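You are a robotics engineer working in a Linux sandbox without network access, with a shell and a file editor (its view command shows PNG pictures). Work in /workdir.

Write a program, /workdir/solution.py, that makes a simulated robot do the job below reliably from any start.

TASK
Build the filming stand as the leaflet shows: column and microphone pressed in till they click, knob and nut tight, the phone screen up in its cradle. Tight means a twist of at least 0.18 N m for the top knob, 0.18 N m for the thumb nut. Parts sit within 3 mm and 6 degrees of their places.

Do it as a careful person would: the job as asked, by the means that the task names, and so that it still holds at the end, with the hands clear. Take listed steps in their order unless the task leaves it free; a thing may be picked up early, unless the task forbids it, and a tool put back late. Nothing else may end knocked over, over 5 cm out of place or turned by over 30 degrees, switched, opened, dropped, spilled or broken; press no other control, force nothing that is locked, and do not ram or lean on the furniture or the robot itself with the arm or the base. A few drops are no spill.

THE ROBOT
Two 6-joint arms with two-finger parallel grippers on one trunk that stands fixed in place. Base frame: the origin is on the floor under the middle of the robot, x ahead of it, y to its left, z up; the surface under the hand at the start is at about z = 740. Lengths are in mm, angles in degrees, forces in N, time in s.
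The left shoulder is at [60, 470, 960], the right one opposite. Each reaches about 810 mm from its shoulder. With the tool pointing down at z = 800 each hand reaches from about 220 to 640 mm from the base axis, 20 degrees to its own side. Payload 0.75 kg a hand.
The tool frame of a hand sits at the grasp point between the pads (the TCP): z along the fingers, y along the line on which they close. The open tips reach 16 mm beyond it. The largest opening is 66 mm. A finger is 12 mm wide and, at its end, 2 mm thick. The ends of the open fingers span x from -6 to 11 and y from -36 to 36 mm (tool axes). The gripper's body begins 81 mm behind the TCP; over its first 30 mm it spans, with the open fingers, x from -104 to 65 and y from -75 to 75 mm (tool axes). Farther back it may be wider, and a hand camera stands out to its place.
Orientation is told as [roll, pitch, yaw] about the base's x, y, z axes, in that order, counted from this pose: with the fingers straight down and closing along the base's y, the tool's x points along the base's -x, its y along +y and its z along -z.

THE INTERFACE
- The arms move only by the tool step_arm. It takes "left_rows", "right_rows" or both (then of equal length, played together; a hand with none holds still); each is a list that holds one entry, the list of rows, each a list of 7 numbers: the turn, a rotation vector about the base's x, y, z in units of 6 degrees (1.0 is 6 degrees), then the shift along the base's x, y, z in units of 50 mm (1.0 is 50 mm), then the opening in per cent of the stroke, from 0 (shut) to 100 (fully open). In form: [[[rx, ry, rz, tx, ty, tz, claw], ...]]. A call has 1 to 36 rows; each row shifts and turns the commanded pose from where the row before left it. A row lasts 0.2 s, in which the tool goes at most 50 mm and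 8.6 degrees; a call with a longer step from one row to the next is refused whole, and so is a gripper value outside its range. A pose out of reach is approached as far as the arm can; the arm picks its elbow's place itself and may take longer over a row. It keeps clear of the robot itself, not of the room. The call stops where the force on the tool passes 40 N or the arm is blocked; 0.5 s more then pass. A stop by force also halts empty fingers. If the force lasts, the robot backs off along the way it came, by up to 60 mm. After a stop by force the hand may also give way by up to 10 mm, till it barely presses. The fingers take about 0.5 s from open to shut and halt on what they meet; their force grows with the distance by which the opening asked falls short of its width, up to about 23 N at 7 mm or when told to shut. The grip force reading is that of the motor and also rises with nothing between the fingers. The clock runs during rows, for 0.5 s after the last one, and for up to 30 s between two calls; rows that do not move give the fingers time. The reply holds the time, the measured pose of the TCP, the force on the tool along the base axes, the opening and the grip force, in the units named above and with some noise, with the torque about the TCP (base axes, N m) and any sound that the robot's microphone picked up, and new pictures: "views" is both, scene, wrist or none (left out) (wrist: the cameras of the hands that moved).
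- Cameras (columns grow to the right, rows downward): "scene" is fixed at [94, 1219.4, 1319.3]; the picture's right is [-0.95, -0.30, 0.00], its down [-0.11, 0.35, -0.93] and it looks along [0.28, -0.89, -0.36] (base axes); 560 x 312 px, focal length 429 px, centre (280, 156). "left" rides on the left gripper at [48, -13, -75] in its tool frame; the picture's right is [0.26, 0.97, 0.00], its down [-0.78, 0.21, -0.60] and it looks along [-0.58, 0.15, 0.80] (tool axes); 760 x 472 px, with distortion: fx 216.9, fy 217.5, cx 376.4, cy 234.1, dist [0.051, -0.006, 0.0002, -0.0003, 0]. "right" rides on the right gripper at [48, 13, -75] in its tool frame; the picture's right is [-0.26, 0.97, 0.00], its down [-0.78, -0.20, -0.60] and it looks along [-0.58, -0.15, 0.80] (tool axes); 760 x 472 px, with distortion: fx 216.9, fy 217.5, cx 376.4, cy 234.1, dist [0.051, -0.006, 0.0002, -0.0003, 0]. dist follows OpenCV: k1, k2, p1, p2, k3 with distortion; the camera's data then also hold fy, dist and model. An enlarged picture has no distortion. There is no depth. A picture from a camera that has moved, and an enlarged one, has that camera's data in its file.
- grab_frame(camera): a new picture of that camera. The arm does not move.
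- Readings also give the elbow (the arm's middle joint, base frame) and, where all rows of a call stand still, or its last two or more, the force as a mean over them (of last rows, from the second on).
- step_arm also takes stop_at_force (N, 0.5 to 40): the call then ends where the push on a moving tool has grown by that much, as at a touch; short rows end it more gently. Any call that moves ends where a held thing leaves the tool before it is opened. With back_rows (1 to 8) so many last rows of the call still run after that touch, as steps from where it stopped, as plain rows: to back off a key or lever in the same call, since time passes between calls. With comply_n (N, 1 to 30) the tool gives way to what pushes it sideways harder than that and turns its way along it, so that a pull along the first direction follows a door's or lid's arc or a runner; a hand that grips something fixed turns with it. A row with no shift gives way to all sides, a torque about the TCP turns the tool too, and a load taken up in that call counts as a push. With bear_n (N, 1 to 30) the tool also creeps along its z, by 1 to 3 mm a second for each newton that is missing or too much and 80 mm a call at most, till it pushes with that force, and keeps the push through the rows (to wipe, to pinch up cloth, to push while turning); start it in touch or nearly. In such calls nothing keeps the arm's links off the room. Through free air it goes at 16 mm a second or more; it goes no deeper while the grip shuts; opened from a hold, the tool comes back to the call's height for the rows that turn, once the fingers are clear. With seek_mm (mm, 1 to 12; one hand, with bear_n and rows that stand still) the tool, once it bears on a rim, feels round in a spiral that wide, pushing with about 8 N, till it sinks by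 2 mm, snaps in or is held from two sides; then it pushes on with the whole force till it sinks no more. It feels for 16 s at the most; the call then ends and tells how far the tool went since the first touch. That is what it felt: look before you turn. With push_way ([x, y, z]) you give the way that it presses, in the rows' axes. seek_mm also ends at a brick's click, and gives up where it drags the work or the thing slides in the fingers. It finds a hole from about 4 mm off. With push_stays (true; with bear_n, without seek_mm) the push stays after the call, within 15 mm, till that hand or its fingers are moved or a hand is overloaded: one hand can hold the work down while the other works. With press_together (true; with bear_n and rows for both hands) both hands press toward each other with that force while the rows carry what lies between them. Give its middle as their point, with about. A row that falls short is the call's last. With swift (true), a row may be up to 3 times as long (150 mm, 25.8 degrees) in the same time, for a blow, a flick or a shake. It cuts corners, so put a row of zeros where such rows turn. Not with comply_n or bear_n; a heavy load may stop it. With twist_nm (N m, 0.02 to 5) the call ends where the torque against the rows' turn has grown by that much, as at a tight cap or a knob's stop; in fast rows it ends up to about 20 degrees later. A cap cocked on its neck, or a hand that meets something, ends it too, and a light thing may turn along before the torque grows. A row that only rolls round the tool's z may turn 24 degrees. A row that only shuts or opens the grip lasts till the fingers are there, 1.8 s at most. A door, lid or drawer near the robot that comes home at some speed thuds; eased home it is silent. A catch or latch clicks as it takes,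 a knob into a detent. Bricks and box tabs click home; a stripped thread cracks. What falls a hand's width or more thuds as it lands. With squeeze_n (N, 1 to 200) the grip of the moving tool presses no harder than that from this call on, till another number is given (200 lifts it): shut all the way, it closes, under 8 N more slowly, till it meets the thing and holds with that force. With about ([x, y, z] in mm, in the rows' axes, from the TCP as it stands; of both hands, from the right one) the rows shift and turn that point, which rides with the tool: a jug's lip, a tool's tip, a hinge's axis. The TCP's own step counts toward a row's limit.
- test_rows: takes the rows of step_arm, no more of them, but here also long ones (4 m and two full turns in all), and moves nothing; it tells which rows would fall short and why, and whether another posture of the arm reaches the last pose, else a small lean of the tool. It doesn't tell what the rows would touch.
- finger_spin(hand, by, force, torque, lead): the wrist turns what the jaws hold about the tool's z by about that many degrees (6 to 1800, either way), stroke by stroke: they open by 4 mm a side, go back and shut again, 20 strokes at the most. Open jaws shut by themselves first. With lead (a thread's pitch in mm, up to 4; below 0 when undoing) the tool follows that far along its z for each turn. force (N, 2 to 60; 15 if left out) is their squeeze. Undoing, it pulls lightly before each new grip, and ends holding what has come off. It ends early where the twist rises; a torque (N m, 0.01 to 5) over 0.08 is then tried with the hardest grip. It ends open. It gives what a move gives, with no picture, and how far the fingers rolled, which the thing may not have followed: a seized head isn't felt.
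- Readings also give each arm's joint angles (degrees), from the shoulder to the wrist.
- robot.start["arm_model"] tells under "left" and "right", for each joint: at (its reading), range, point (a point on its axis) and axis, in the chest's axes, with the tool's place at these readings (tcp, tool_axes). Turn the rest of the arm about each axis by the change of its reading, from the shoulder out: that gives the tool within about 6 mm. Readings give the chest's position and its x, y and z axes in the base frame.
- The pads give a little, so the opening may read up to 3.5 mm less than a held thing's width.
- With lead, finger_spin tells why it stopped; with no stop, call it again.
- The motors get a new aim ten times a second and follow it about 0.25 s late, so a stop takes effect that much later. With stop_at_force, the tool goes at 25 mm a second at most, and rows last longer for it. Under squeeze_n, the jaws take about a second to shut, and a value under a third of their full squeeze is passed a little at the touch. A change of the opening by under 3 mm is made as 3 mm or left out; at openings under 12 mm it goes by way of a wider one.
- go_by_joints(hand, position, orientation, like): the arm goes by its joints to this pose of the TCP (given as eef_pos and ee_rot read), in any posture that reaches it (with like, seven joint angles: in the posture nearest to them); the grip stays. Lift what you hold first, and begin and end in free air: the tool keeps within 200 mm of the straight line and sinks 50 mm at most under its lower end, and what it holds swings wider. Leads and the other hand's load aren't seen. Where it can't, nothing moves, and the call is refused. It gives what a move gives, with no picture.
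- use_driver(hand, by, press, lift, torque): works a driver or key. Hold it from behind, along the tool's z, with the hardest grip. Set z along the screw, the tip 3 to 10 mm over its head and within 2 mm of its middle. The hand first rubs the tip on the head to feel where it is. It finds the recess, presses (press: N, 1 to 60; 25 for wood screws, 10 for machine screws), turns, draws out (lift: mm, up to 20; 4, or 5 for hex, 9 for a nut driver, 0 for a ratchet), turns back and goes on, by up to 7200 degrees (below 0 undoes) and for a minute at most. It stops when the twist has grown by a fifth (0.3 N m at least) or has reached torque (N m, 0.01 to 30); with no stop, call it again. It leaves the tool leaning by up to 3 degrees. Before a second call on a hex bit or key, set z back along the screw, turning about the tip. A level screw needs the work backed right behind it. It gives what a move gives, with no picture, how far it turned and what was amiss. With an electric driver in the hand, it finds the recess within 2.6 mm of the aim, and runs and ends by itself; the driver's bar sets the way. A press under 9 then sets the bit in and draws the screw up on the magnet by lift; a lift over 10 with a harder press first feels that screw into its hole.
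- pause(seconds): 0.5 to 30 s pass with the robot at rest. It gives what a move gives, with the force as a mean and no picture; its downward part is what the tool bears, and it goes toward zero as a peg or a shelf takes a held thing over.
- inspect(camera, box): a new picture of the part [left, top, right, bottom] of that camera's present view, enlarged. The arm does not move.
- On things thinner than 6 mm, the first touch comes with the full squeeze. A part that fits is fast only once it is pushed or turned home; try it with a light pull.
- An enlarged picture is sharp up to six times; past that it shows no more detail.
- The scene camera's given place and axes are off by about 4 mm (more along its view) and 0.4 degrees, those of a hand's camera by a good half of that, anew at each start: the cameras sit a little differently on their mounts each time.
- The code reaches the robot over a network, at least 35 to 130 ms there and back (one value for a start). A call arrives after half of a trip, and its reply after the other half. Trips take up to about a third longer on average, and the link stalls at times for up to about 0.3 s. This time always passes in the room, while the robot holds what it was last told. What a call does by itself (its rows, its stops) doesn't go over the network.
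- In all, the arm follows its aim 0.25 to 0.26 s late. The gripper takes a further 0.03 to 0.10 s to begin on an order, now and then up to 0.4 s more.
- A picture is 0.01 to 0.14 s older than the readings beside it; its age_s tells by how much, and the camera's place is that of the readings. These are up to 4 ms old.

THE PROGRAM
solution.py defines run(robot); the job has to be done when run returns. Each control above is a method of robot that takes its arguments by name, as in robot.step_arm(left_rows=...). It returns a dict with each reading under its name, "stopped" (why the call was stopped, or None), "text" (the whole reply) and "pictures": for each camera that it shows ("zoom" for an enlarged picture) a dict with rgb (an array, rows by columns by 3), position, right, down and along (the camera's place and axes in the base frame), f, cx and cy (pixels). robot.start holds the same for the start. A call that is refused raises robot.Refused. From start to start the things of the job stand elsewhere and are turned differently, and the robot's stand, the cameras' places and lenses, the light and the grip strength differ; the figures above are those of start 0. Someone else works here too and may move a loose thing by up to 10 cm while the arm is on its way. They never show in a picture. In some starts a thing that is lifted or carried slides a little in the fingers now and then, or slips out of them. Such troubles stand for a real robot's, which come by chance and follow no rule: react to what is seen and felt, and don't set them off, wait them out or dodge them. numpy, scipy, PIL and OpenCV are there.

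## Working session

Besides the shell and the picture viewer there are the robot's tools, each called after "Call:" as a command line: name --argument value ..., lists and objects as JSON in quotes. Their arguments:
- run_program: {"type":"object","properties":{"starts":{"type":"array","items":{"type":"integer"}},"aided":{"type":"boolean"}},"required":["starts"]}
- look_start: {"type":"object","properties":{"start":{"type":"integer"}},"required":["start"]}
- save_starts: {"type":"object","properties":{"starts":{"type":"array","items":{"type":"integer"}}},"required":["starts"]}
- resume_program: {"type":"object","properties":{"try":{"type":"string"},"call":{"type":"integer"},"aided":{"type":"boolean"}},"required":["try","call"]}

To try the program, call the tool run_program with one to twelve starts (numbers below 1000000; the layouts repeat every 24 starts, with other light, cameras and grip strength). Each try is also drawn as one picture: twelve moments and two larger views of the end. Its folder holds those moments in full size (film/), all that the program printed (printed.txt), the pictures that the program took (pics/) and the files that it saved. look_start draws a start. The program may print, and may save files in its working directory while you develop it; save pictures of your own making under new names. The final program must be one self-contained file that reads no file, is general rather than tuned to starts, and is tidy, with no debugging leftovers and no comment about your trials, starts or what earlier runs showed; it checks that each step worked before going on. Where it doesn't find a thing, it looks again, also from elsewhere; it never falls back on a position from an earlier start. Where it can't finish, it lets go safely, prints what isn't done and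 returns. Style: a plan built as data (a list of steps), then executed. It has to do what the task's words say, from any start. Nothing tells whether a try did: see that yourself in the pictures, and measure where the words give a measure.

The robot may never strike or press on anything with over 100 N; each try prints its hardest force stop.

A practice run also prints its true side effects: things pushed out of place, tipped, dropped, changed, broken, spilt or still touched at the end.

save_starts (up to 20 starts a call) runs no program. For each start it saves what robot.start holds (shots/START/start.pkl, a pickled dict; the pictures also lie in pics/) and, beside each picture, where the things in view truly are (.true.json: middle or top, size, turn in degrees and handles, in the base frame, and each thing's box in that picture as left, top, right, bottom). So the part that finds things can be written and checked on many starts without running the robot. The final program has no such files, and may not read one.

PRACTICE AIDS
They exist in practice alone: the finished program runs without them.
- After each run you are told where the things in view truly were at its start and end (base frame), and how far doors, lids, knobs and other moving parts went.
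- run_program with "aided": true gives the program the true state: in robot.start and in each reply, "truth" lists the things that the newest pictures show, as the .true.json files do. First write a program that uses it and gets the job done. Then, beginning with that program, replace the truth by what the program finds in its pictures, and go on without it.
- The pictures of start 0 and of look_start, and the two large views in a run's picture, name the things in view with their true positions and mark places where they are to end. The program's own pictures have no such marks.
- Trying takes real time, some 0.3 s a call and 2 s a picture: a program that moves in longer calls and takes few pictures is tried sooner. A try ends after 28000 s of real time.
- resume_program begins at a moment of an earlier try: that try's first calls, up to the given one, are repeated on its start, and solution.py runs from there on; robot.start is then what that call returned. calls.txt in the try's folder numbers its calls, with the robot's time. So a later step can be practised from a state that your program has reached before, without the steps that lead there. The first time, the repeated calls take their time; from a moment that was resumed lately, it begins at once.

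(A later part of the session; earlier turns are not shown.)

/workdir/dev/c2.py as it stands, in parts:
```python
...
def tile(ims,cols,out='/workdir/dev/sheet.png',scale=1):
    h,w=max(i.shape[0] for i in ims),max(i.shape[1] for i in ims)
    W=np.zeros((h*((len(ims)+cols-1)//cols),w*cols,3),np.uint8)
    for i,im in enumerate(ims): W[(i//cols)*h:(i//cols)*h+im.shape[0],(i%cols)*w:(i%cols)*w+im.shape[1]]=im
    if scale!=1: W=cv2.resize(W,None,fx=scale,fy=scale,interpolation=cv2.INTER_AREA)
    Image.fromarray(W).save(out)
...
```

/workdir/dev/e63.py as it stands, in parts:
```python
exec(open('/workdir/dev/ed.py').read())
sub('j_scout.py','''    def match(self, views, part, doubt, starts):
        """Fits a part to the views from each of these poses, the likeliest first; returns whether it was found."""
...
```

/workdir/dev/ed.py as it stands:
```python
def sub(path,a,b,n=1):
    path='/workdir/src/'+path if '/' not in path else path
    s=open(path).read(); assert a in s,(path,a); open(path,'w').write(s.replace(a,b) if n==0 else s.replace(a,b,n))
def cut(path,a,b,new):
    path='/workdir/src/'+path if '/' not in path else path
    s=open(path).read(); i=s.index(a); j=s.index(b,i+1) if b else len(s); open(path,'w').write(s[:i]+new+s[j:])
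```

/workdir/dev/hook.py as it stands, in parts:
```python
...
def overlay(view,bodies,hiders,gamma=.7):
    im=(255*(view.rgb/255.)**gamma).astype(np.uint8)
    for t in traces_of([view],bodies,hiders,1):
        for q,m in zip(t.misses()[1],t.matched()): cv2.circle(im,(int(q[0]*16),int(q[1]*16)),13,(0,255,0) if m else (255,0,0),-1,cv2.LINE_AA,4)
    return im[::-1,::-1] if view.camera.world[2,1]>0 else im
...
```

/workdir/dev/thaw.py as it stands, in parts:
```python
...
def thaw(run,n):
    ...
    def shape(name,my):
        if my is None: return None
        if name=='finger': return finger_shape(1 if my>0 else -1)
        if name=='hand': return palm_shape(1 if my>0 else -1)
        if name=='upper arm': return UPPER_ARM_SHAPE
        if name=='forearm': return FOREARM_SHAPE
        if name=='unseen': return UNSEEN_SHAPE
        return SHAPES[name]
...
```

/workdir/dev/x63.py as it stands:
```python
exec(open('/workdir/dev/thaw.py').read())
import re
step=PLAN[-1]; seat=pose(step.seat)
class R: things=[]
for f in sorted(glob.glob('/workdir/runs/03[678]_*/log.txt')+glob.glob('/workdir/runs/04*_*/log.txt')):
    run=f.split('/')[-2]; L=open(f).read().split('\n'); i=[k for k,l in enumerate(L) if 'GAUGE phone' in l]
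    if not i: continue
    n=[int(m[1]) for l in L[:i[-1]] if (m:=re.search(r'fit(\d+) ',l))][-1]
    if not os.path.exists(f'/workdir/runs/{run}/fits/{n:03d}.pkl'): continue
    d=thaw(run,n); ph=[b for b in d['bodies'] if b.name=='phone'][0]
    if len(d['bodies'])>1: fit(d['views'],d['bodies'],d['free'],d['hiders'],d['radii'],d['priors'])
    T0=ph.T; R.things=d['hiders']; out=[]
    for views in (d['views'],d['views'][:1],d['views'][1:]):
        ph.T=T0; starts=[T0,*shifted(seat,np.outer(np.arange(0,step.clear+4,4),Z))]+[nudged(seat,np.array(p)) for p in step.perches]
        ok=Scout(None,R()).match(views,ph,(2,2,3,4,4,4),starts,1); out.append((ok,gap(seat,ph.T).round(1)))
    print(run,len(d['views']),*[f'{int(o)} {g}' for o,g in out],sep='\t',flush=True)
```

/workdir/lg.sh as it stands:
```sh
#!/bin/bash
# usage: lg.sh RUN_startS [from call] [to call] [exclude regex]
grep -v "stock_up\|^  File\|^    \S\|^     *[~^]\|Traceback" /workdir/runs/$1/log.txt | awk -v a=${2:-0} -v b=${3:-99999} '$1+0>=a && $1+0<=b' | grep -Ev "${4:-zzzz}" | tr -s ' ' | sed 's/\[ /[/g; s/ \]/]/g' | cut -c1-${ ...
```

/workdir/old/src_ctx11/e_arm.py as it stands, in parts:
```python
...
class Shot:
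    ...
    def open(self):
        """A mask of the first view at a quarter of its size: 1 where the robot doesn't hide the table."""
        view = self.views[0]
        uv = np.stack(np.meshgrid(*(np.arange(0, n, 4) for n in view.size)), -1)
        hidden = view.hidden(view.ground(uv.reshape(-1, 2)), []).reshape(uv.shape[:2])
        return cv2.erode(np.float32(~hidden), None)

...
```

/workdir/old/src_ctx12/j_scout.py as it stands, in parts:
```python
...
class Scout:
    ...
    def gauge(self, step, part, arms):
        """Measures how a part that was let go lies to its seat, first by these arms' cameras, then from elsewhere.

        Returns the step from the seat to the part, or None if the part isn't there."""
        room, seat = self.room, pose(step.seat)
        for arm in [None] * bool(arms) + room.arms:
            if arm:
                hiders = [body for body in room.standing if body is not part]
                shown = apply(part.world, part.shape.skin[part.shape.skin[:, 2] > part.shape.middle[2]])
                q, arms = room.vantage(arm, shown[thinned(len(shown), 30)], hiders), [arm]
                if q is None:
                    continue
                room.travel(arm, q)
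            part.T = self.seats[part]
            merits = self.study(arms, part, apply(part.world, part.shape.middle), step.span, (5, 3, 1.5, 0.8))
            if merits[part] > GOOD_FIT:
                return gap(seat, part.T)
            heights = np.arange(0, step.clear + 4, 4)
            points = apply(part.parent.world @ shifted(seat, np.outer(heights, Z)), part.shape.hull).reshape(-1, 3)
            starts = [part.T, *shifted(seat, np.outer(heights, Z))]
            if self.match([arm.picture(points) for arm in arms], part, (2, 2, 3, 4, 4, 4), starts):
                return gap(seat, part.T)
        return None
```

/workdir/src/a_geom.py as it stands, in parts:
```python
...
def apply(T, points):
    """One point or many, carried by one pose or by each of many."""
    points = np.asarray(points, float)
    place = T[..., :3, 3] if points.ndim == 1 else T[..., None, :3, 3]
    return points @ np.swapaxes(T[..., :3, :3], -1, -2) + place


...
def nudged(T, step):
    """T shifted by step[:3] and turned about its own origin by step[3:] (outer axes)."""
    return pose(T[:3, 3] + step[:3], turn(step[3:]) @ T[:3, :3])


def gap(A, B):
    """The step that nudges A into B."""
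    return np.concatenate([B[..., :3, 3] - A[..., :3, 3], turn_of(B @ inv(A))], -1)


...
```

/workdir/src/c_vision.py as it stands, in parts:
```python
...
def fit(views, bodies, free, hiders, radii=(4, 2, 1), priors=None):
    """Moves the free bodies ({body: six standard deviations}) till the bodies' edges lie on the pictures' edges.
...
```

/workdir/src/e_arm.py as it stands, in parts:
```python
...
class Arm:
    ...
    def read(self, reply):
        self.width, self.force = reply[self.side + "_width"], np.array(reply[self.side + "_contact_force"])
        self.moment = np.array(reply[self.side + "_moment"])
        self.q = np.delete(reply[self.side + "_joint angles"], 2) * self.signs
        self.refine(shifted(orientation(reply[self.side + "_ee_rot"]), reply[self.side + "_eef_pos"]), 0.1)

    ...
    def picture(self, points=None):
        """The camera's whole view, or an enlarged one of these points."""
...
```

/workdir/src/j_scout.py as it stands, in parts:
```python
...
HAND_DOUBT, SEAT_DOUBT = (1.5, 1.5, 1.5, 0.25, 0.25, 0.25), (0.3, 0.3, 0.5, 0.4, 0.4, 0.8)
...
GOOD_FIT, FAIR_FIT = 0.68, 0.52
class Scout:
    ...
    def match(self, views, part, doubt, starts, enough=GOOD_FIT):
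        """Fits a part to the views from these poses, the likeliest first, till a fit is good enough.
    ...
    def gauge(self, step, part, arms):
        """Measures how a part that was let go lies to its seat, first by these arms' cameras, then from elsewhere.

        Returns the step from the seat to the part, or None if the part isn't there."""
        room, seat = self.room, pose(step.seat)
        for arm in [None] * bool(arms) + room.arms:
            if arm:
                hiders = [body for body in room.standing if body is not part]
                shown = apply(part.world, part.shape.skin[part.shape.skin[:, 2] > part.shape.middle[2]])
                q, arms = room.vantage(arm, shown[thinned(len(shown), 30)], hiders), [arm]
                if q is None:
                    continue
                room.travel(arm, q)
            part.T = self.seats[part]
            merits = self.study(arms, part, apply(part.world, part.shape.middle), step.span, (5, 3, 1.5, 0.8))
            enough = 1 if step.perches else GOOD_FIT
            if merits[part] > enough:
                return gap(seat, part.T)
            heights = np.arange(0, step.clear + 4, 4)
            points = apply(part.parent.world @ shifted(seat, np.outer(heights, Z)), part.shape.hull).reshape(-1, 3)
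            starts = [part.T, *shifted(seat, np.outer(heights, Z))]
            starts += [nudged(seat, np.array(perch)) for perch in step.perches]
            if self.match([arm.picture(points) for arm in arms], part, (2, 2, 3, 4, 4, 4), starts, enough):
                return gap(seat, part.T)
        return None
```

```bash
cd /workdir && cat > dev/e64.py <<'E'
exec(open('/workdir/dev/ed.py').read())
sub('j_scout.py','''            enough = 1 if step.perches else GOOD_FIT
            if merits[part] > enough:
                return gap(seat, part.T)
''','''            if step.perches:
                views = [arm.picture(apply(part.world, part.shape.hull * 1.15)) for arm in arms]
                perches = [nudged(seat, np.array(perch)) for perch in step.perches]
                self.match(views, part, SEAT_DOUBT, [part.T, *perches], enough=1)
            if merits[part] > GOOD_FIT:
                return gap(seat, part.T)
''')
sub('j_scout.py','''            starts += [nudged(seat, np.array(perch)) for perch in step.perches]
''','')
sub('j_scout.py','(2, 2, 3, 4, 4, 4), starts, enough):','(2, 2, 3, 4, 4, 4), starts):')
E
python3 dev/e64.py; sed -i 's/starts=\[T0,\*shifted(seat,np.outer(np.arange(0,step.clear+4,4),Z))\]+/starts=[T0]+/; s/match(views,ph,(2,2,3,4,4,4),starts,1)/match(views,ph,SEAT_DOUBT,starts,1)/' dev/x63.py; OMP_NUM_THREADS=1 python3 dev/x63.py | tr -s ' '
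```

```text
036_start23	2	1 [ 0.8 0.2 -0.1 -0.1 -0.8 0. ]	1 [ 0.8 0.2 -0. -0.3 -0.3 0.1]	1 [ 0.4 -0.1 -0. -0.1 -0.8 -0.3]
036_start312	2	1 [ 0. -0.5 0. 0.1 -0.9 0.2]	1 [ 0. -0.5 0.3 -0.6 -0.6 0.2]	1 [-0.1 -0.5 0.1 0.1 -0.9 0.2]
036_start316	2	1 [ 0.5 -0.4 0.1 -0.2 -1.1 -0.1]	1 [ 0.5 -0.5 0.3 -0.5 -0.6 -0.1]	1 [ 0.4 -0.5 0.1 0. -1.1 0.3]
036_start321	2	1 [-0.1 0.4 0.2 0.1 -0.9 -0.4]	1 [-0.1 0.6 0.1 0.3 -0.1 -0.3]	1 [-0.3 -0.3 0.2 -0.1 -1. -0.6]
036_start325	2	1 [-0.7 -1.4 0.1 -0.2 -0.5 0.1]	1 [ 1.2 0. 2.1 -0.3 -4.7 -0.1]	1 [-0.7 -1.1 0.2 -0.1 -0.4 0.1]
036_start330	2	1 [ 0.4 0. -0.3 -0.1 -0.5 0.1]	1 [ 0.4 0.2 -0.1 -0.4 -0. 0.1]	1 [ 0.2 -0.1 -0.2 -0. -0.5 0.2]
036_start333	2	1 [ 0.2 -0.2 0.1 0. -0.9 0.1]	1 [ 0.3 -0.2 0.2 0.4 -0.7 0.1]	1 [ 0.1 -0.1 0.1 -0. -0.9 -0.1]
036_start334	2	1 [-0.3 -0.7 0.1 -0.1 -0.8 -0.1]	1 [-0.3 -0.5 0.5 -0.9 -0.6 -0. ]	1 [-0.5 -1. 0.1 0. -0.8 0. ]
036_start339	2	1 [ 0.3 -0.9 -0. -0.1 -1. 0.1]	1 [ 0.3 -0.7 0.2 0.4 -0.4 0.1]	1 [-0.2 -0.8 0.1 -0.1 -1. 0.1]
036_start999989	2	1 [-0.1 0.8 0.3 -0.2 -1.1 -0.7]	1 [ 0.3 1.6 -0.2 0. -0.2 0. ]	1 [-0.3 0.3 0.3 -0.3 -1.2 -1.2]
037_start340	2	1 [ 0.5 -0. 0.1 -0.1 -1. -0. ]	1 [ 0.7 0.1 -0.2 0.2 -0.3 -0. ]	1 [ 0.1 -1. 0.2 0.1 -0.9 0.4]
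037_start341	2	1 [ 0.4 0.1 0.2 0.1 -1.1 0.1]	1 [ 0.5 0.2 0.2 0.2 -0.3 0.2]	1 [ 0. -0.8 0.3 0.2 -1.2 1.1]
037_start342	2	1 [-0.4 0.6 0.1 0.1 -0.9 0.1]	1 [-0.4 0.8 0. 0.3 -0. 0.2]	1 [-0.7 0.3 0.2 -0.1 -0.9 -0.4]
037_start343	2	1 [ 0.3 0. 0.1 -0.1 -1.1 -0.1]	1 [ 0.4 0. 0.1 -0.2 -0.5 -0. ]	1 [ 0.1 -0.3 0.2 -0.2 -1.1 -0.5]
037_start344	2	1 [ 0.4 -0.6 0. -0.1 -0.8 -0. ]	1 [ 0.4 -0.6 0. -0.3 -0.3 0.1]	1 [ 0.3 -0.5 0.1 -0. -0.9 0.3]
037_start346	2	1 [ 0. 0.6 0.1 -0.1 -1. -0. ]	1 [ 0.2 0.9 -0.2 0.3 -0.4 0.2]	1 [-0.2 -0.2 0.2 -0. -1. 0.1]
037_start347	2	1 [ 0.3 0.2 -0.3 -0.1 -0.3 0.1]	1 [ 0.3 0.1 -0.5 -0.6 -0.2 0.1]	1 [ 0.1 -0.3 -0.2 -0.1 -0.3 -0.4]
037_start349	2	1 [ 0.2 0.2 -0. 0.1 -0.7 -0.2]	1 [ 0.2 0.6 -0.2 0.3 0.1 -0. ]	1 [ 0. -0.1 0.1 -0.1 -0.9 -0.8]
037_start353	2	1 [ 0.5 0.4 0.2 0.1 -1.1 0. ]	1 [ 0.6 0.6 0. 0.4 -0.3 0.2]	1 [ 0. 0.1 0.3 -0.1 -1. -0.5]
037_start354	2	1 [ 0.4 0.1 -0.2 -0. -0.5 0.3]	1 [ 0.4 0.2 0.3 -0.3 0.1 0.3]	1 [ 0. -0.2 -0.1 -0.1 -0.5 0. ]
037_start358	2	1 [ 0.5 0.8 -0.3 -0.2 -0.1 -0.1]	1 [ 0.5 0.8 -0.2 0. 0. -0. ]	1 [ 0.7 0.7 -0.4 -0.2 -0. 0.1]
038_start360	2	1 [ 0.1 -0.2 0.1 0. -1. -0.1]	1 [ 0.1 -0. 0.2 0.3 -0. -0. ]	1 [-0.3 -1.1 0.2 0.3 -1. 1. ]
038_start361	2	1 [ 0.1 -0.8 0.1 -0.1 -1.1 0.1]	1 [ 0.1 -0.9 0.1 0.2 -0.6 0.1]	1 [-0. -0.7 0.1 -0.1 -1.2 0.4]
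038_start362	2	1 [ 0.4 0.1 0.1 0.1 -1.1 -0.1]	1 [ 0.4 0.3 0.1 0.5 -0.1 0. ]	1 [-0. -0.2 0.2 0. -1.1 -0. ]
038_start363	2	1 [ 0.7 0.7 -0.2 -0.4 -0.5 0.1]	1 [ 0.7 0.7 -0. -0.5 -0.3 -0.1]	1 [ 0.8 0.7 -0.4 -0.4 -0.3 0.3]
038_start369	2	1 [ 0.3 -1.2 0. 0. -1. 0.1]	1 [ 0.3 -1.3 0.1 0.3 -0.3 0.1]	1 [ 0.2 -1.6 0.1 0.2 -1. 0.8]
038_start374	2	1 [ 0.9 -0.2 -0. -0.1 -1.2 0.2]	1 [ 0.9 -0.2 -0.2 0.4 -0.9 0.2]	1 [ 0.7 -0.4 0. -0.1 -1.2 0.2]
045_start401	2	1 [ 0.3 0.3 0. -0. -0.9 -0.1]	1 [ 0.3 0.3 0.3 -0.2 -0.5 -0. ]	1 [-0.1 -0.4 0.1 0.2 -0.8 0.6]
045_start500001	2	1 [ 0.1 -0. -0.1 0.1 0.2 0.3]	1 [ 0.1 -0. -0. 0.4 0.3 0.3]	1 [-0. -0. -0.3 -0. -0.3 -0.1]
045_start500008	2	1 [-0.3 1.1 3.6 3.7 -0.7 0.1]	1 [-0.4 1.1 3.5 4.2 -0.1 0. ]	1 [ 0.1 1.5 3.6 3.5 -0.7 -1.3]
045_start500009	2	1 [ 0.4 0.4 0.3 0.1 -1.3 -0.1]	1 [ 0.4 0.5 0.3 0.3 -0.3 0.1]	1 [ 0.2 -0. 0.3 -0.1 -1.3 -0.5]
045_start500013	2	1 [-0.4 -0.9 -0.2 -0. -0.4 -0.2]	1 [-0.4 -0.9 0. 0.3 0.3 -0.2]	1 [-0.6 -1.4 -0.1 0.2 -0.4 0.7]
045_start500015	2	1 [-0.6 -0.3 0.1 -0.1 -0.7 -0.1]	1 [-0.6 -0.3 0.1 -0. -0.5 -0. ]	1 [-0.7 -0.9 0.1 -0.1 -0.7 -0.3]
045_start500029	2	1 [-0.6 -0.7 0.3 0.2 -1. 0.3]	1 [-0.6 -0.5 0.3 0.3 -0.4 0.3]	1 [-0.7 -1. 0.3 0.1 -1. 0.5]
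045_start500036	2	1 [-0.5 -0. 0.1 -0. -0.8 -0. ]	1 [-0.5 0.3 0.1 0.4 0. 0.2]	1 [-0.7 -0.6 0.2 -0. -0.8 -0.1]
045_start500039	2	1 [-0.2 0.4 -0. -0.2 -1. -0.1]	1 [-0.2 0.4 -0.1 -0.2 -0.3 -0. ]	1 [-0.4 0.5 0.1 -0.2 -1.1 -0.3]
045_start500047	2	1 [ 0.7 0.3 0.1 -0. -1.1 -0. ]	1 [ 0.7 0.2 0.3 -0.3 -0.9 -0. ]	1 [ 0.5 0.1 0.2 -0.1 -1.1 -0.5]
045_start500050	2	1 [ 0. 0.2 -0. -0.1 -0.6 -0.1]	1 [-0. 0.3 -0.2 -0.1 -0.2 -0. ]	1 [-0.3 -0.5 0. 0.2 -0.6 0.7]
```

```bash
cd /workdir && W=230 ./lg.sh 045_start500039 | awk '/STATE 1 /,/STATE 2 /' | grep -v "search\|rate\| try " | head -90
```

```text
 66 132 STATE 1 real 210
 69 141 fit007 study base 0.87/425 column 0.78/414 | column[0.2 0.6 -0.3 -0.8 1. 7.4]
 73 146 grip 0 19.80
 75 149 press 4 0.00 [1.7 3. 5.9] 19.50
 76 150 press 7 0.16 [3.9 2.3 8.] 19.50
 77 152 press 10 0.14 [2.6 0.9 11.4] 19.50
 78 154 press 13 0.31 [0.1 -0.7 16.2] 19.50
 79 155 press 16 0.42 [8.8 6.9 13.6] 19.50
 80 157 press 19 0.38 [5. 4.8 19.9] 19.50
 81 158 press 22 0.58 [6.8 7.1 21.1] 19.50
 82 160 press 25 0.72 [8.6 7.2 23.1] 19.50
 83 162 press 28 1.01 [9.5 8.9 23.8] 19.50
 84 163 press 31 2.52 [4. 2.2 27.1] 19.50
 86 165 grip 40.10 40.50
 88 168 TROUBLE the column didn't click
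 124 236 rss 399
 128 270 fit008 study base 0.88/673 column 0.87/366 | column[-0.2 -0.3 -0.3 0.1 0.1 0.7]
 128 270 GAUGE column [-0.24 -0.32 1.89 0.08 0.08 0.68]
 132 283 fit009 study base 0.85/589 column 0.94/487 | hand[0.2 -0.5 -1.2 0.4 -0. 0.]
 138 292 grip 0 19.20
 140 295 press 4 0.00 [3.2 1.2 7.3] 19.20
 141 296 press 7 0.06 [0.2 0. 10.4] 19.20
 142 298 press 10 0.22 [-0.5 1.3 13.2] 19.20
 143 299 press 13 0.25 [3.2 3. 16.8] 19.20
 144 301 press 16 0.37 [4.8 4.3 18.6] 19.20
 145 303 press 19 0.37 [2.4 3.3 19.4] 19.20
 146 304 > heard: snap
 146 304 press 22 0.37 [6.9 5.5 24.1] 19.20
 148 306 grip 40.10 40.20
 150 309 STATE 2 real 434
```

```bash
cd /workdir && grep -h "TROUBLE" runs/045_*/log.txt | cut -c1-260; echo; grep -n "> .*force\|> .*stopp" runs/045_start500039/log.txt | cut -c1-260; W=200 ./lg.sh 045_start500039 36 70 | grep -v "search\|rate" | tail -42
```

```text
 396   688 TROUBLE the left arm can't reach that far
 396   688 TROUBLE the left arm can't reach that far
 638  1090 TROUBLE the right arm was stopped (stopped in row 5 (right hand): the held thing left the tool; the commanded pose is now the measured one)
  66   114 TROUBLE the left camera doesn't show the mat clearly
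 354   652 TROUBLE the right arm was stopped (stopped in row 6 (right hand): the held thing left the tool; the commanded pose is now the measured one)
 881  1583 TROUBLE the right arm was stopped (stopped in row 6 (right hand): the held thing left the tool; the commanded pose is now the measured one)
1026  1931 TROUBLE the phone doesn't show clearly over its seat
 633  1106 TROUBLE the lamp is not where it was
 804  1425 TROUBLE the right arm was stopped (stopped in row 13 (right hand): the held thing left the tool; the commanded pose is now the measured one)
1170  2132 TROUBLE the fingers don't get round the phone
 347   561 TROUBLE the long spacer doesn't go in
 474   778 TROUBLE the left arm can't reach that far
 474   778 TROUBLE the long spacer doesn't go in
 475   779 TROUBLE the left arm can't reach that far
 534   901 TROUBLE the left arm can't reach that far
 542   911 TROUBLE the left arm can't reach that far
 549   918 TROUBLE the left arm can't reach that far
 559   931 TROUBLE the left arm can't reach that far
 576   953 TROUBLE the left arm can't reach that far
 586   966 TROUBLE the left arm can't reach that far
 596   978 TROUBLE the left arm can't reach that far
 596   978 TROUBLE the long spacer doesn't go in
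 597   979 TROUBLE the left arm can't reach that far
 656  1117 TROUBLE the right arm can't reach that far
1207  2147 TROUBLE the lamp is not where it was
  88   168 TROUBLE the column didn't click
 267   522 TROUBLE the right arm was stopped (stopped in row 6 (right hand): the force on the tool passed its limit at 42 N (the readings are from after the stop); the commanded pose is now the measured one)
 714  1268 TROUBLE the right arm was stopped (stopped in row 7 (right hand): the held thing left the tool; the commanded pose is now the measured one)
 154   290 TROUBLE the short spacer is not where it was

121: 267   522   > stopped in row 6 (right hand): the force on the tool passed its limit at 42 N (the readings are from after the stop); the commanded pose is now the measured one
 36 89 fit001 look_at x1 column 0.92/363 | column[0.1 -0.2 1.2 -0.8 -1.6 0.1]
 40 94 grip 0 19.50
 42 96 fit002 look_at_load x1 column 0.87/254 | column[-0.1 -0.2 2.1 1.9 -0.8 0.3]
 44 103 fit003 look_at_load x1 column 0.90/252 | column[0.7 0.7 -0.8 -3.3 0.2 -0.5]
 47 109 fit004 study column 0.89/431 base 0.91/483 | base[0.6 -1.7 0. -0. 0. 0.] hand[-0.3 1.6 -1.5 0.6 -0.1 -0.3] hand[-0.2 0. -1.5 -0.2 0. 0.2]
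 50 110 fit005 study column 0.90/390 base 0.92/483 | 
 52 114 try [0.34 0.32 -0.34] [-0. 0.16 -0.02 -0.48 0.07 0.52] [1. -1. -1. 1. 1. -1.] [56. 52. 69. -95. 55. 114.]
 53 115 dipped [-1.44 -2.09 28.63 -4.96 4.81 -0.05] 27.60
 54 117 drawn [1.98 1.19 28.52 -5.46 4.81 0.14]
 55 119 enter 0 [0.71 0.71 0.] sank 3.66 [0.25 4.7 23.94 0.87 -0.5 0.26]
 56 120 slide 6.00 17.94 [-0.17 4.64 20.94 0.96 -0.44 0.17]
 57 123 slide 5.00 15.94 [-1.09 4.28 16.73 1.31 -0.23 -0.15]
 58 124 slide 10.00 6.73 [-0.93 4.31 11.29 0.58 -0.4 0.32]
 59 126 slide 18 -0.50 [-0.53 4.19 3.85 0.78 -0.46 0.19]
 60 127 slide 18 -0.50 [-0.45 3.95 2.23 0.47 -0.39 0.25]
 62 129 grip 40.10 40.20
 66 132 fit006 study column 0.83/506 | base[-1.2 2.3 0. 0. -0. -0.6] hand[2.1 -2.9 -0. -0.4 0. 0.1] hand[-0.9 0.5 0. 0. -0. -0.] column[-0. 0.1 0. 0.4 -0.2 -1.7]
 66 132 GAUGE column [-0.05 0.09 2.23 0.37 -0.21 -1.71]
 66 132 STATE 1 real 210
 69 141 fit007 study base 0.87/425 column 0.78/414 | column[0.2 0.6 -0.3 -0.8 1. 7.4]
```

```bash
cd /workdir && W=220 ./lg.sh 045_start500039 235 300 | grep -v "search\|rate" | tail -42; echo; W=200 ./lg.sh 045_start500029 285 350 | grep -v "search\|rate\| try " | tail -62
```

```text
 235 456 slide 18 -3.00 [0.8 -0.81 0.01 -0.39 -0.08 0.11]
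 237 458 grip 49.60 49.80
 241 462 fit022 study base 0.91/474 column 0.92/439 microp 0.89/66 short 0.87/353 | hand[-0.4 0.3 1.1 -0.2 0.1 -0.1] hand[0.3 -0.2 1.1 0.1 0.3 0.1] short [-0.1 -0.1 -0.3 -0.5 0. -0.7] column[-0.2 -0.3 1. -0.2 0.2 0.3]
 241 462 GAUGE short spacer [-0.08 -0.08 -0.35 -0.47 0.04 -0.67]
 241 462 STATE 5 real 646
 241 462 choose ===== yoke [138. 357. 0.] l35^ az46 c12 | l35^ az-90 c13 [0. 40. 9.] False
 244 474 fit023 look_at x1 yoke 0.94/360 | yoke[0.9 0. 0.2 0.1 0. 0.1]
 248 479 grip 0 33.30
 250 481 fit024 look_at_load x1 yoke 0.88/211 | 
 255 502 fit025 look_at_load x1 yoke 0.98/238 | 
 259 508 grip 54.00 54.30
 262 511 fit026 look_at x1 yoke 0.97/366 | yoke[1.8 -1.4 2.7 1.1 -0.3 0.8]
 262 511 choose ===== yoke [-15. -1. 14.] r46u az90 c11 | r45u az92 c0 [0. -40. 9.] True
 264 517 fit027 look_at x1 yoke 0.96/213 | yoke[-0.8 1.2 -0.3 0.1 0.3 0.3]
 267 522 > stopped in row 6 (right hand): the force on the tool passed its limit at 42 N (the readings are from after the stop); the commanded pose is now the measured one
 267 522 TROUBLE the right arm was stopped (stopped in row 6 (right hand): the force on the tool passed its limit at 42 N (the readings are from after the stop); the commanded pose is now the measured one)
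 270 524 grip 44.00 43.80

 287 474 dipped [2.57 1.26 88.64 -5.12 4.72 0.09] 88.40
 288 476 drawn [-0.09 -2.02 89.4 -5.17 4.69 0.17]
 289 478 enter 2 [0.71 0.71 0.] sank 0.04 [0.47 -0.81 88.36 -0.39 -0.12 0.34]
 290 481 enter 2 rock sank 0.52 [0.22 -0.99 87.88 0.07 -0.3 -0.04]
 293 482 fit043 study long s 0.99/304 column 0.69/128 | hand[-0. 0.2 1. -0. -0.1 -0.1]
 295 486 enter 3 None sank -0.86 [0.49 -1.09 89.26 -0.21 -0.57 -0.19]
 296 489 enter 3 rock sank -0.66 [1.95 -0.06 89.06 -0.14 -0.36 -0.08]
 299 490 fit044 study long s 0.99/293 column 0.73/130 | 
 304 498 dipped [-1.28 -1.68 89.37 5.04 -5.1 -0.05] 88.40
 305 499 drawn [0.11 -0.52 89.27 4.8 -5.31 -0.19]
 306 502 enter 4 [-0.71 -0.71 0.] sank -0.98 [0.62 -1.16 89.38 -0.33 -0.76 0.15]
 307 505 enter 4 rock sank 0.45 [1.77 1.36 87.95 0.38 -0.35 -0.23]
 310 506 fit045 study long s 0.99/320 column 0.92/145 | hand[-0.1 0.6 -1.3 0. -0. 0.] hand[0.2 0. -0.8 -0. -0. -0.]
 314 512 dipped [-1.39 2.56 87.6 -4.45 -5.41 -0.22] 88.40
 315 514 drawn [1.56 -1.53 89.6 -4.96 -5.05 -0.15]
 316 516 enter 5 [-0.71 0.71 0.] sank 0.32 [0.55 -1.64 88.08 -0.33 -0.44 -0.13]
 317 519 enter 5 rock sank 0.44 [1.29 -0.47 87.96 -0.27 -0.37 0.03]
 320 520 fit046 study long s 1.00/301 column 0.86/142 | 
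 324 526 enter 6 None sank -0.20 [0.01 -0.09 88.6 0.21 -0.74 -0.08]
 325 529 enter 6 rock sank -0.24 [0.68 0.44 88.64 -0.07 -0.38 0.1]
 328 530 fit047 study long s 0.96/332 column 0.97/127 | hand[0. 0.1 -0.6 0. -0. -0.]
 333 538 dipped [1.83 1.68 88.01 -5. 4.99 -0.02] 88.40
 334 540 drawn [-1.8 -3.35 90.42 -5.5 4.75 -0.1]
 335 542 enter 7 [0.71 0.71 0.] sank 0.36 [0.18 -1.34 88.04 -0.47 -0.43 -0.11]
 336 545 enter 7 rock sank 0.53 [0.03 -1.35 87.87 -0.11 -0.36 -0.44]
 339 546 fit048 study long s 1.00/365 column 0.92/155 | long s[0.1 -0.1 -0.2 1. 0.1 0.3]
 344 554 dipped [-0.44 -0.68 92.43 4.95 -5.14 0.28] 88.40
 345 555 drawn [0.91 -0.29 87.96 4.81 -5.23 -0.08]
 346 558 enter 8 [-0.71 -0.71 0.] sank 0.85 [-0.04 -0.81 87.55 0.03 -0.46 -0.07]
 347 561 enter 8 rock sank 1.01 [-1.36 -0.76 87.39 -0.11 -0.18 -0.11]
 347 561 TROUBLE the long spacer doesn't go in
```

```bash
cd /workdir && W=200 ./lg.sh 045_start500029 255 286 | grep -v "search\|rate" | tail -32; echo ....; W=200 ./lg.sh 045_start500029 348 760 | grep "choose\|TROUBLE\|GAUGE\|enter\|STATE" | head -70; ls runs/045_start500029/fits | head -100 | tail -30 | tr '\n' ' '; cat > dev/x64.py <<'E'
exec(open('/workdir/dev/thaw.py').read())
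run='045_start500029'; ims=[]
for n in (43,45,47):
    d=thaw(run,n); fit(d['views'],d['bodies'],d['free'],d['hiders'],d['radii'],d['priors']); ph=[b for b in d['bodies'] if b.name=='long spacer'][0]
    for v in d['views'][:2]: ims+=[overlay(v,d['bodies'],d['hiders'],flip=False,gamma=1.5)]
tile(ims,2)
E
python3 dev/x64.py
```

```text
 255 422 fit037 look_at_load x1 long s 0.99/146 | long s[0.7 -0.2 -0.6 -0.2 1.2 -0.9]
 258 434 fit038 look_at_load x1 long s 0.99/146 | long s[-0. 0.1 -0.3 -0.2 0.6 -0.2]
 261 439 fit039 study long s 1.00/296 column 0.78/228 | base[-0.5 -0.7 0. 0. -0. 0.2] hand[0.1 -0.9 -2.2 -0.2 -0.1 -0.1] hand[0.4 1.7 -1.1 0.1 -0.1 0.] column[0. 0. -0.1 0.1 0.2 1.1]
 264 441 fit040 study long s 0.99/333 column 0.80/209 | base[-0. -1. 0. 0. 0. 0.1] hand[-0.1 0.2 -0.8 -0. -0. 0.] hand[0.2 0.8 -1. 0. -0.1 -0.] long s[0.1 -0.2 -0.1 0.9 -0.1 0.2]
 266 444 try [-0.48 -2.52 -3.05] [-0.17 0.55 -0.18 0.74 -0.12 -0.01] [-1. -1. -1. -1. -1. 1.] [-55. 56. 37. 80. 56. -86.]
 267 446 try [-1.36 -2.26 -3.29] [-0.23 0.27 0.49 1.12 -0.09 -0.89] [-1. -1. -1. -1. -1. 1.] [-55. 56. 37. 80. 56. -86.]
 268 447 try [-0.19 0.39 0.91] [-0.02 0.01 -0.26 -0.26 0.22 0.03] [-1. -1. -1. -1. -1. 1.] [-55. 56. 37. 80. 56. -86.]
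 269 449 enter 0 None sank -0.50 [0.45 -0.14 88.9 -0.1 -0.57 0.23]
 270 452 enter 0 rock sank 0.50 [1.11 1.34 87.9 0.08 -0.18 0.24]
 273 453 fit041 study long s 0.99/299 column 0.73/130 | hand[-0. -0.2 0.6 0.1 0.1 -0.]
 275 457 try [0.25 0.25 -1.19] [0.02 0.12 -0.09 -0.16 0.05 0.13] [-1. -1. -1. -1. 1. 1.] [-56. 53. 47. 91. 57. -103.]
 276 458 dipped [-1.39 1.82 89.04 -5.07 -4.87 0.13] 88.40
 277 460 drawn [2.11 -2.24 91.24 -4.91 -5.08 0.11]
 278 462 enter 1 [-0.71 0.71 0.] sank -1.43 [0.52 -1.37 89.83 -0.6 -0.43 0.06]
 279 465 enter 1 rock sank 0.06 [1.28 1.07 88.34 0.16 -0.29 0.23]
 282 466 fit042 study long s 1.00/299 column 0.83/142 | hand[0.1 0.3 -1.5 -0. -0. -0.]
 284 469 try [0.83 -0. -3.42] [0.06 0.55 -0.6 -0.34 0.16 0.41] [-1. -1. -1. -1. -1. 1.] [-54. 55. 36. 74. 55. -86.]
 285 471 try [0.17 -0.25 -3.29] [0.02 0.22 0.01 -0.19 -0.05 0.08] [-1. -1. -1. -1. -1. 1.] [-54. 55. 36. 74. 55. -86.]
 286 472 try [0.36 0.18 4.61] [0.02 0.22 -1.36 -0.77 0.44 1.01] [-1. -1. -1. -1. -1. 1.] [-54. 55. 36. 74. 55. -86.]
....
 386 628 choose ===== long spacer [-307. 437. 318.] l3u az-6 c0 | l82u az3 c55 [-0. -0. 66.] True
 397 670 enter 0 None sank -0.62 [0.78 -0.49 89.02 0.4 -0.68 -0.29]
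 398 673 enter 0 rock sank 1.12 [1.31 2.09 87.28 0.46 -0.18 0.04]
 406 683 enter 1 [-0.71 0.71 0.] sank 0.38 [1.69 1.15 88.02 0.07 -0.3 -0.01]
 407 686 enter 1 rock sank 1.03 [1.1 1.96 87.37 0.48 -0.53 -0.05]
 417 698 enter 2 [0.71 0.71 0.] sank -0.11 [-0.62 -0.36 88.51 -0.16 -0.41 0.03]
 418 702 enter 2 rock sank 2.01 [-0.22 2.61 86.39 0.27 0.01 0.05]
 425 709 enter 3 None sank 1.00 [-0.05 1.12 87.4 0.14 -0.3 -0.04]
 426 712 enter 3 rock sank 0.94 [-0.18 -0.02 87.46 0.01 -0.18 -0.35]
 436 725 enter 4 [-0.71 -0.71 0.] sank -0.29 [2.28 -0.24 88.69 0.01 -1.27 -0.16]
 437 728 enter 4 rock sank 1.71 [1.16 2.12 86.69 0.04 -0.36 -0.03]
 446 739 enter 5 [-0.71 0.71 0.] sank -0.09 [0.34 -1.31 88.49 -0.42 -0.58 -0.35]
 447 742 enter 5 rock sank 0.13 [0.77 -1.37 88.27 -0.16 -0.56 -0.26]
 452 747 enter 6 None sank -0.37 [0.84 -1.14 88.77 -0.15 -0.67 -0.24]
 453 750 enter 6 rock sank -0.29 [0.61 -1.13 88.69 -0.34 -0.36 -0.43]
 463 762 enter 7 [0.71 0.71 0.] sank -0.13 [0.3 -1.11 88.53 -0.68 -0.34 0.03]
 464 766 enter 7 rock sank 0.08 [0.06 -0.91 88.32 -0.48 -0.43 -0.19]
 474 778 enter 8 [-0.71 -0.71 0.] sank -0.10 [0.36 -1.05 88.5 -0.51 -0.6 0.05]
 474 778 TROUBLE the left arm can't reach that far
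 474 778 TROUBLE the long spacer doesn't go in
 475 779 TROUBLE the left arm can't reach that far
 511 842 choose ===== long spacer [-306. 436. 319.] l3u az-2 c0 | l83u az4 c95 [-0. -0. 65.] True
 523 886 enter 0 None sank -0.62 [0.24 -0.24 89.02 0.37 -0.95 -0.23]
 524 889 enter 0 rock sank 0.30 [1.04 1.81 88.1 -0. -0.33 0.11]
 534 901 enter 1 [-0.71 0.71 0.] sank 0.97 [-0.43 -0.41 87.43 -0.36 -0.37 0.01]
 534 901 TROUBLE the left arm can't reach that far
 542 911 enter 2 [0.71 0.71 0.] sank 1.61 [2.24 2.68 86.79 0.23 -0.27 0.26]
 542 911 TROUBLE the left arm can't reach that far
 549 918 enter 3 None sank -0.18 [0.18 -0.41 88.58 -0.34 -0.11 0.08]
 549 918 TROUBLE the left arm can't reach that far
 559 931 enter 4 [-0.71 -0.71 0.] sank 0.51 [0.65 -0.75 87.89 0.54 -1.35 -0.23]
 559 931 TROUBLE the left arm can't reach that far
 569 944 enter 5 [-0.71 0.71 0.] sank 0.68 [0.87 -0.96 87.72 -0.46 -0.47 0.06]
 570 946 enter 5 rock sank 1.04 [0.31 -0.13 87.36 -0.22 -0.17 0.1]
 576 953 enter 6 None sank -0.04 [0.81 -0.54 88.44 0.13 -0.84 -0.29]
 576 953 TROUBLE the left arm can't reach that far
 586 966 enter 7 [0.71 0.71 0.] sank 0.14 [-0.5 -0.56 88.26 -0.37 -0.29 -0.14]
 586 966 TROUBLE the left arm can't reach that far
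 596 978 enter 8 [-0.71 -0.71 0.] sank 0.45 [-0.3 -0.29 87.95 0.72 -0.95 -0.06]
 596 978 TROUBLE the left arm can't reach that far
 596 978 TROUBLE the long spacer doesn't go in
 597 979 TROUBLE the left arm can't reach that far
 633 1042 choose ===== long spacer [-307. 437. 319.] l4u az-4 c0 | l83u az-103 c8 [-0. -0. 65.] False
 642 1083 choose ===== long spacer [-121. 119. 0.] r79u az75 c19 | r80u az1 c18 [0. 0. 64.] True
 656 1117 TROUBLE the right arm can't reach that far
 695 1183 choose ===== long spacer [-304. -497. 318.] r6u az22 c0 | r78u az-90 c0 [3. -1. 65.] False
 704 1223 choose ===== long spacer [-59. -561. -4.] r80u az-89 c0 | r80u az1 c60 [0. 0. 64.] True
 725 1253 enter 0 None sank 7.18 [0.06 1.22 81.22 0.47 -0.05 0.09]
 742 1275 GAUGE long spacer [-0.33 -0.24 0.2 -0.04 0.02 -0.18]
 742 1275 STATE 7 real 1938
 742 1275 choose ===== boom [-11. 270. -1.] l25u az88 c16 | l25u az0 c6 [0. 0. 9.] False
 760 1311 choose ===== boom [-53. 54. 14.] l55^ az-0 c0 | l55^ az1 c3 [-40. 0. 9.] True
036.jpg 036.pkl 037.jpg 037.pkl 038.jpg 038.pkl 039.jpg 039.pkl 040.jpg 040.pkl 041.jpg 041.pkl 042.jpg 042.pkl 043.jpg 043.pkl 044.jpg 044.pkl 045.jpg 045.pkl 046.jpg 046.pkl 047.jpg 047.pkl 048.jpg 048.pkl 049.jpg 049.pkl 050.jpg 050.pkl 
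```

View /workdir/dev/sheet.png

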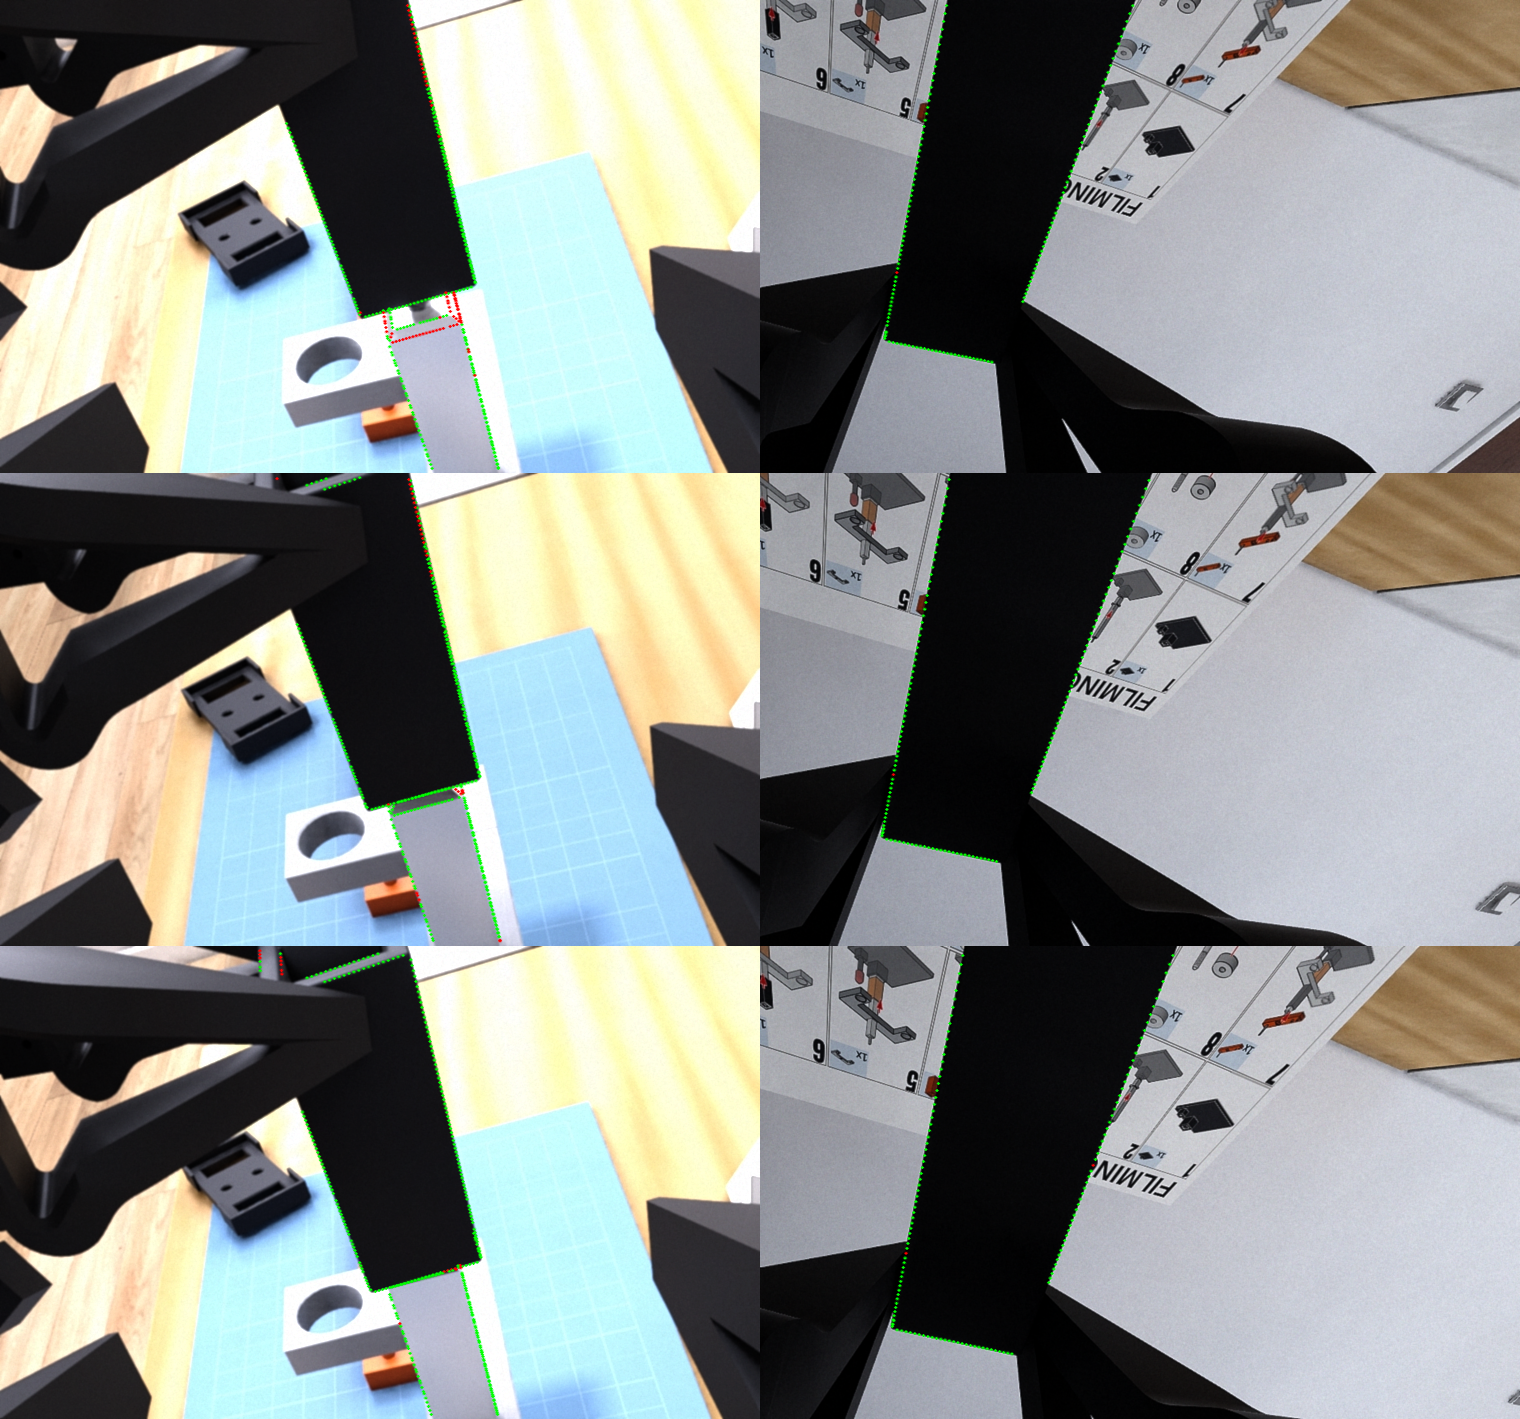

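```bash
cd /workdir && sed -n '/def vantage/,/^    def [a-z_]*(self[^)]*):$/p' src/g_room.py | head -70; grep -n "def travel" -A42 src/g_room.py; grep -h "enter [0-9]" runs/03[678]_*/log.txt runs/04*_*/log.txt | grep -v rock | awk '{print $4}' | sort | uniq -c
```

```text
    def vantage(self, arm, points, hiders, keep_off=(), across=None, ranges=(170, 230, 300, 380)):
        """A posture in which the arm's camera sees the points well, from across that direction if one is given.

        keep_off: shapes with their poses, which the arm must leave room for."""
        middle, mount = points.mean(0), arm.camera.T
        turns = aimed(*np.meshgrid(np.arange(0, 360, 15), np.arange(-15, 76, 15))).reshape(-1, 4, 4)
        turns = np.vstack([turns, turns @ spin(2, 180)])
        marks = [apply(mount, unit((0, -rise, 1)) * distance) for rise in (0.3, 0.65) for distance in ranges]
        q = np.vstack([arm.q] + [arm.joints(shifted(turns, middle - apply(turns, mark))) for mark in marks])
        q = q[leeway(q) > 0]
        cameras = arm.frames(q)[-1] @ mount
        sights, local = middle - cameras[:, :3, 3], apply(inv(cameras), middle)
        distances, slant = np.linalg.norm(sights, axis=1), unit(sights)
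        costs = strain(q) + np.abs(distances - ranges[0]) / 7 + np.minimum(travel_length(q, arm.q) / 50, 12)
        costs += np.where(unit(local) @ unit((0, -0.45, 1)) > 0.93, 0, np.inf) + 10 * (np.abs(q - arm.q).max(1) > 0)
        if across is None:
            costs += 80 * (1 + slant[:, 2])
        else:
            costs += 50 * (unit(slant[:, :2]) @ across[:2]) ** 2 + 60 * (slant[:, 2] + 0.55) ** 2
        obstacles = self.obstacles() + arm.other.bodies
        others = [Body("", shape, T) for shape, poses in keep_off for T in poses]

        def surcharge(i):
            unseen = hidden_from(cameras[i, :3, 3], points, hiders + arm.other.bodies).mean()
            movers = arm.movers(q[i], Arm.STROKE)
            cost = 150 * unseen + crowding(clearance(movers, obstacles, 35), 15, 35, 30)[0]
            return cost + crowding(clearance(movers, others, 50), 25, 50, 30)[0] if np.isfinite(cost) else cost

        i = cheapest(costs, surcharge, 8, 500)
        return None if i is None else q[i]
32:def travel_length(a, b):
33-    """About how many millimetres the hand's parts go from one posture to another."""
34-    return np.linalg.norm((a - b) * (8, 8, 7, 4, 4, 3), axis=-1)
35-
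36-
37-def exposure(places):
38-    """The cost of carrying a thing through these places, by how far it could fall and how near to the table's edge."""
39-    heights, inside = places[:, 2].clip(1), places[:, 0] - TABLE_FRONT
40-    return heights / 40 + 40 * np.clip(1 - (inside - 20) / (0.6 * heights), 0, 1)
41-
42-
43-class Room:
44-    # Ways out of a tight place: so far up, toward the shoulder and back along the tool
45-    LIFTS = ((0, 0, 0), (40, 0, 0), (10, 0, 50), (90, 0, 0), (70, 20, 70), (160, 0, 0), (160, 60, 0), (140, 40, 90),
46-             (250, 130, 0), (320, 240, 0))
47-
48-    def __init__(self, arms):
49-        self.arms = arms
50-        self.table, self.wall = Body("table", TABLE_SHAPE), Body("wall", WALL_SHAPE)
51-        self.stand = Body("stand", STAND_SHAPE)
52-        self.things, self.built, self.shunned = [Body("unseen", UNSEEN_SHAPE)], [], []
53-
54-    def locate_stand(self):
55-        right, left = sorted(self.arms, key=lambda arm: -arm.sign)
56-        across = left.root[:3, 3] - right.root[:3, 3]
57-        T = spin(2, np.degrees(np.arctan2(-across[0], across[1])))
58-        self.stand.T = shifted(T, right.root[:3, 3] - apply(T, right.shoulder[:3, 3]))
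59-
60-    @property
61-    def standing(self):
62-        return [body for body in self.things if all(body is not arm.held for arm in self.arms)]
63-
64-    def obstacles(self, but=None):
65-        return [self.table, self.wall, self.stand] + [body for body in self.standing if body is not but]
66-
67-    def loose(self, kind):
68-        return [body for body in self.things if body.name == kind and body not in self.built]
69-
70-    def check_load(self, arm):
71-        """Forgets a part that has left the fingers."""
72-        if arm.held and arm.width < 3:
73-            self.things.remove(arm.held)
74-            arm.held = None
--
155:    def travel(self, arm, goal, opening=Arm.STROKE):
156-        """Takes the arm to a posture: swiftly where there is room, slowly near things and at both ends."""
157-        if leeway(goal) < -4:
158-            raise Blocked(f"the {arm.side} arm can't reach that far")
159-        if arm.astray:
160-            arm.sync()
161-        arm.trim = np.eye(4)
162-        path, openings, room = self.route(arm, goal, arm.width if arm.held else opening)
163-        lengths = travel_length(path[1:], path[:-1])
164-        gone = np.concatenate([[0], np.cumsum(lengths)])
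165-        pace = np.minimum(np.interp(room, (8, 30), (16, 55)), 16 + 0.4 * np.minimum(gone, gone[-1] - gone))
166-        rows = paced(np.column_stack([path, openings]), lengths / np.minimum(pace[1:], pace[:-1]))
167-        arm.follow(rows[:, :6], openings=None if arm.held else rows[:, 6])
168-
169-    def vantage(self, arm, points, hiders, keep_off=(), across=None, ranges=(170, 230, 300, 380)):
170-        """A posture in which the arm's camera sees the points well, from across that direction if one is given.
171-
172-        keep_off: shapes with their poses, which the arm must leave room for."""
173-        middle, mount = points.mean(0), arm.camera.T
174-        turns = aimed(*np.meshgrid(np.arange(0, 360, 15), np.arange(-15, 76, 15))).reshape(-1, 4, 4)
175-        turns = np.vstack([turns, turns @ spin(2, 180)])
176-        marks = [apply(mount, unit((0, -rise, 1)) * distance) for rise in (0.3, 0.65) for distance in ranges]
177-        q = np.vstack([arm.q] + [arm.joints(shifted(turns, middle - apply(turns, mark))) for mark in marks])
178-        q = q[leeway(q) > 0]
179-        cameras = arm.frames(q)[-1] @ mount
180-        sights, local = middle - cameras[:, :3, 3], apply(inv(cameras), middle)
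181-        distances, slant = np.linalg.norm(sights, axis=1), unit(sights)
182-        costs = strain(q) + np.abs(distances - ranges[0]) / 7 + np.minimum(travel_length(q, arm.q) / 50, 12)
183-        costs += np.where(unit(local) @ unit((0, -0.45, 1)) > 0.93, 0, np.inf) + 10 * (np.abs(q - arm.q).max(1) > 0)
184-        if across is None:
185-            costs += 80 * (1 + slant[:, 2])
186-        else:
187-            costs += 50 * (unit(slant[:, :2]) @ across[:2]) ** 2 + 60 * (slant[:, 2] + 0.55) ** 2
188-        obstacles = self.obstacles() + arm.other.bodies
189-        others = [Body("", shape, T) for shape, poses in keep_off for T in poses]
190-
191-        def surcharge(i):
192-            unseen = hidden_from(cameras[i, :3, 3], points, hiders + arm.other.bodies).mean()
193-            movers = arm.movers(q[i], Arm.STROKE)
194-            cost = 150 * unseen + crowding(clearance(movers, obstacles, 35), 15, 35, 30)[0]
195-            return cost + crowding(clearance(movers, others, 50), 25, 50, 30)[0] if np.isfinite(cost) else cost
196-
197-        i = cheapest(costs, surcharge, 8, 500)
    595 0
     61 1
     14 2
      9 3
      7 4
      6 5
      7 6
      7 7
      7 8
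```

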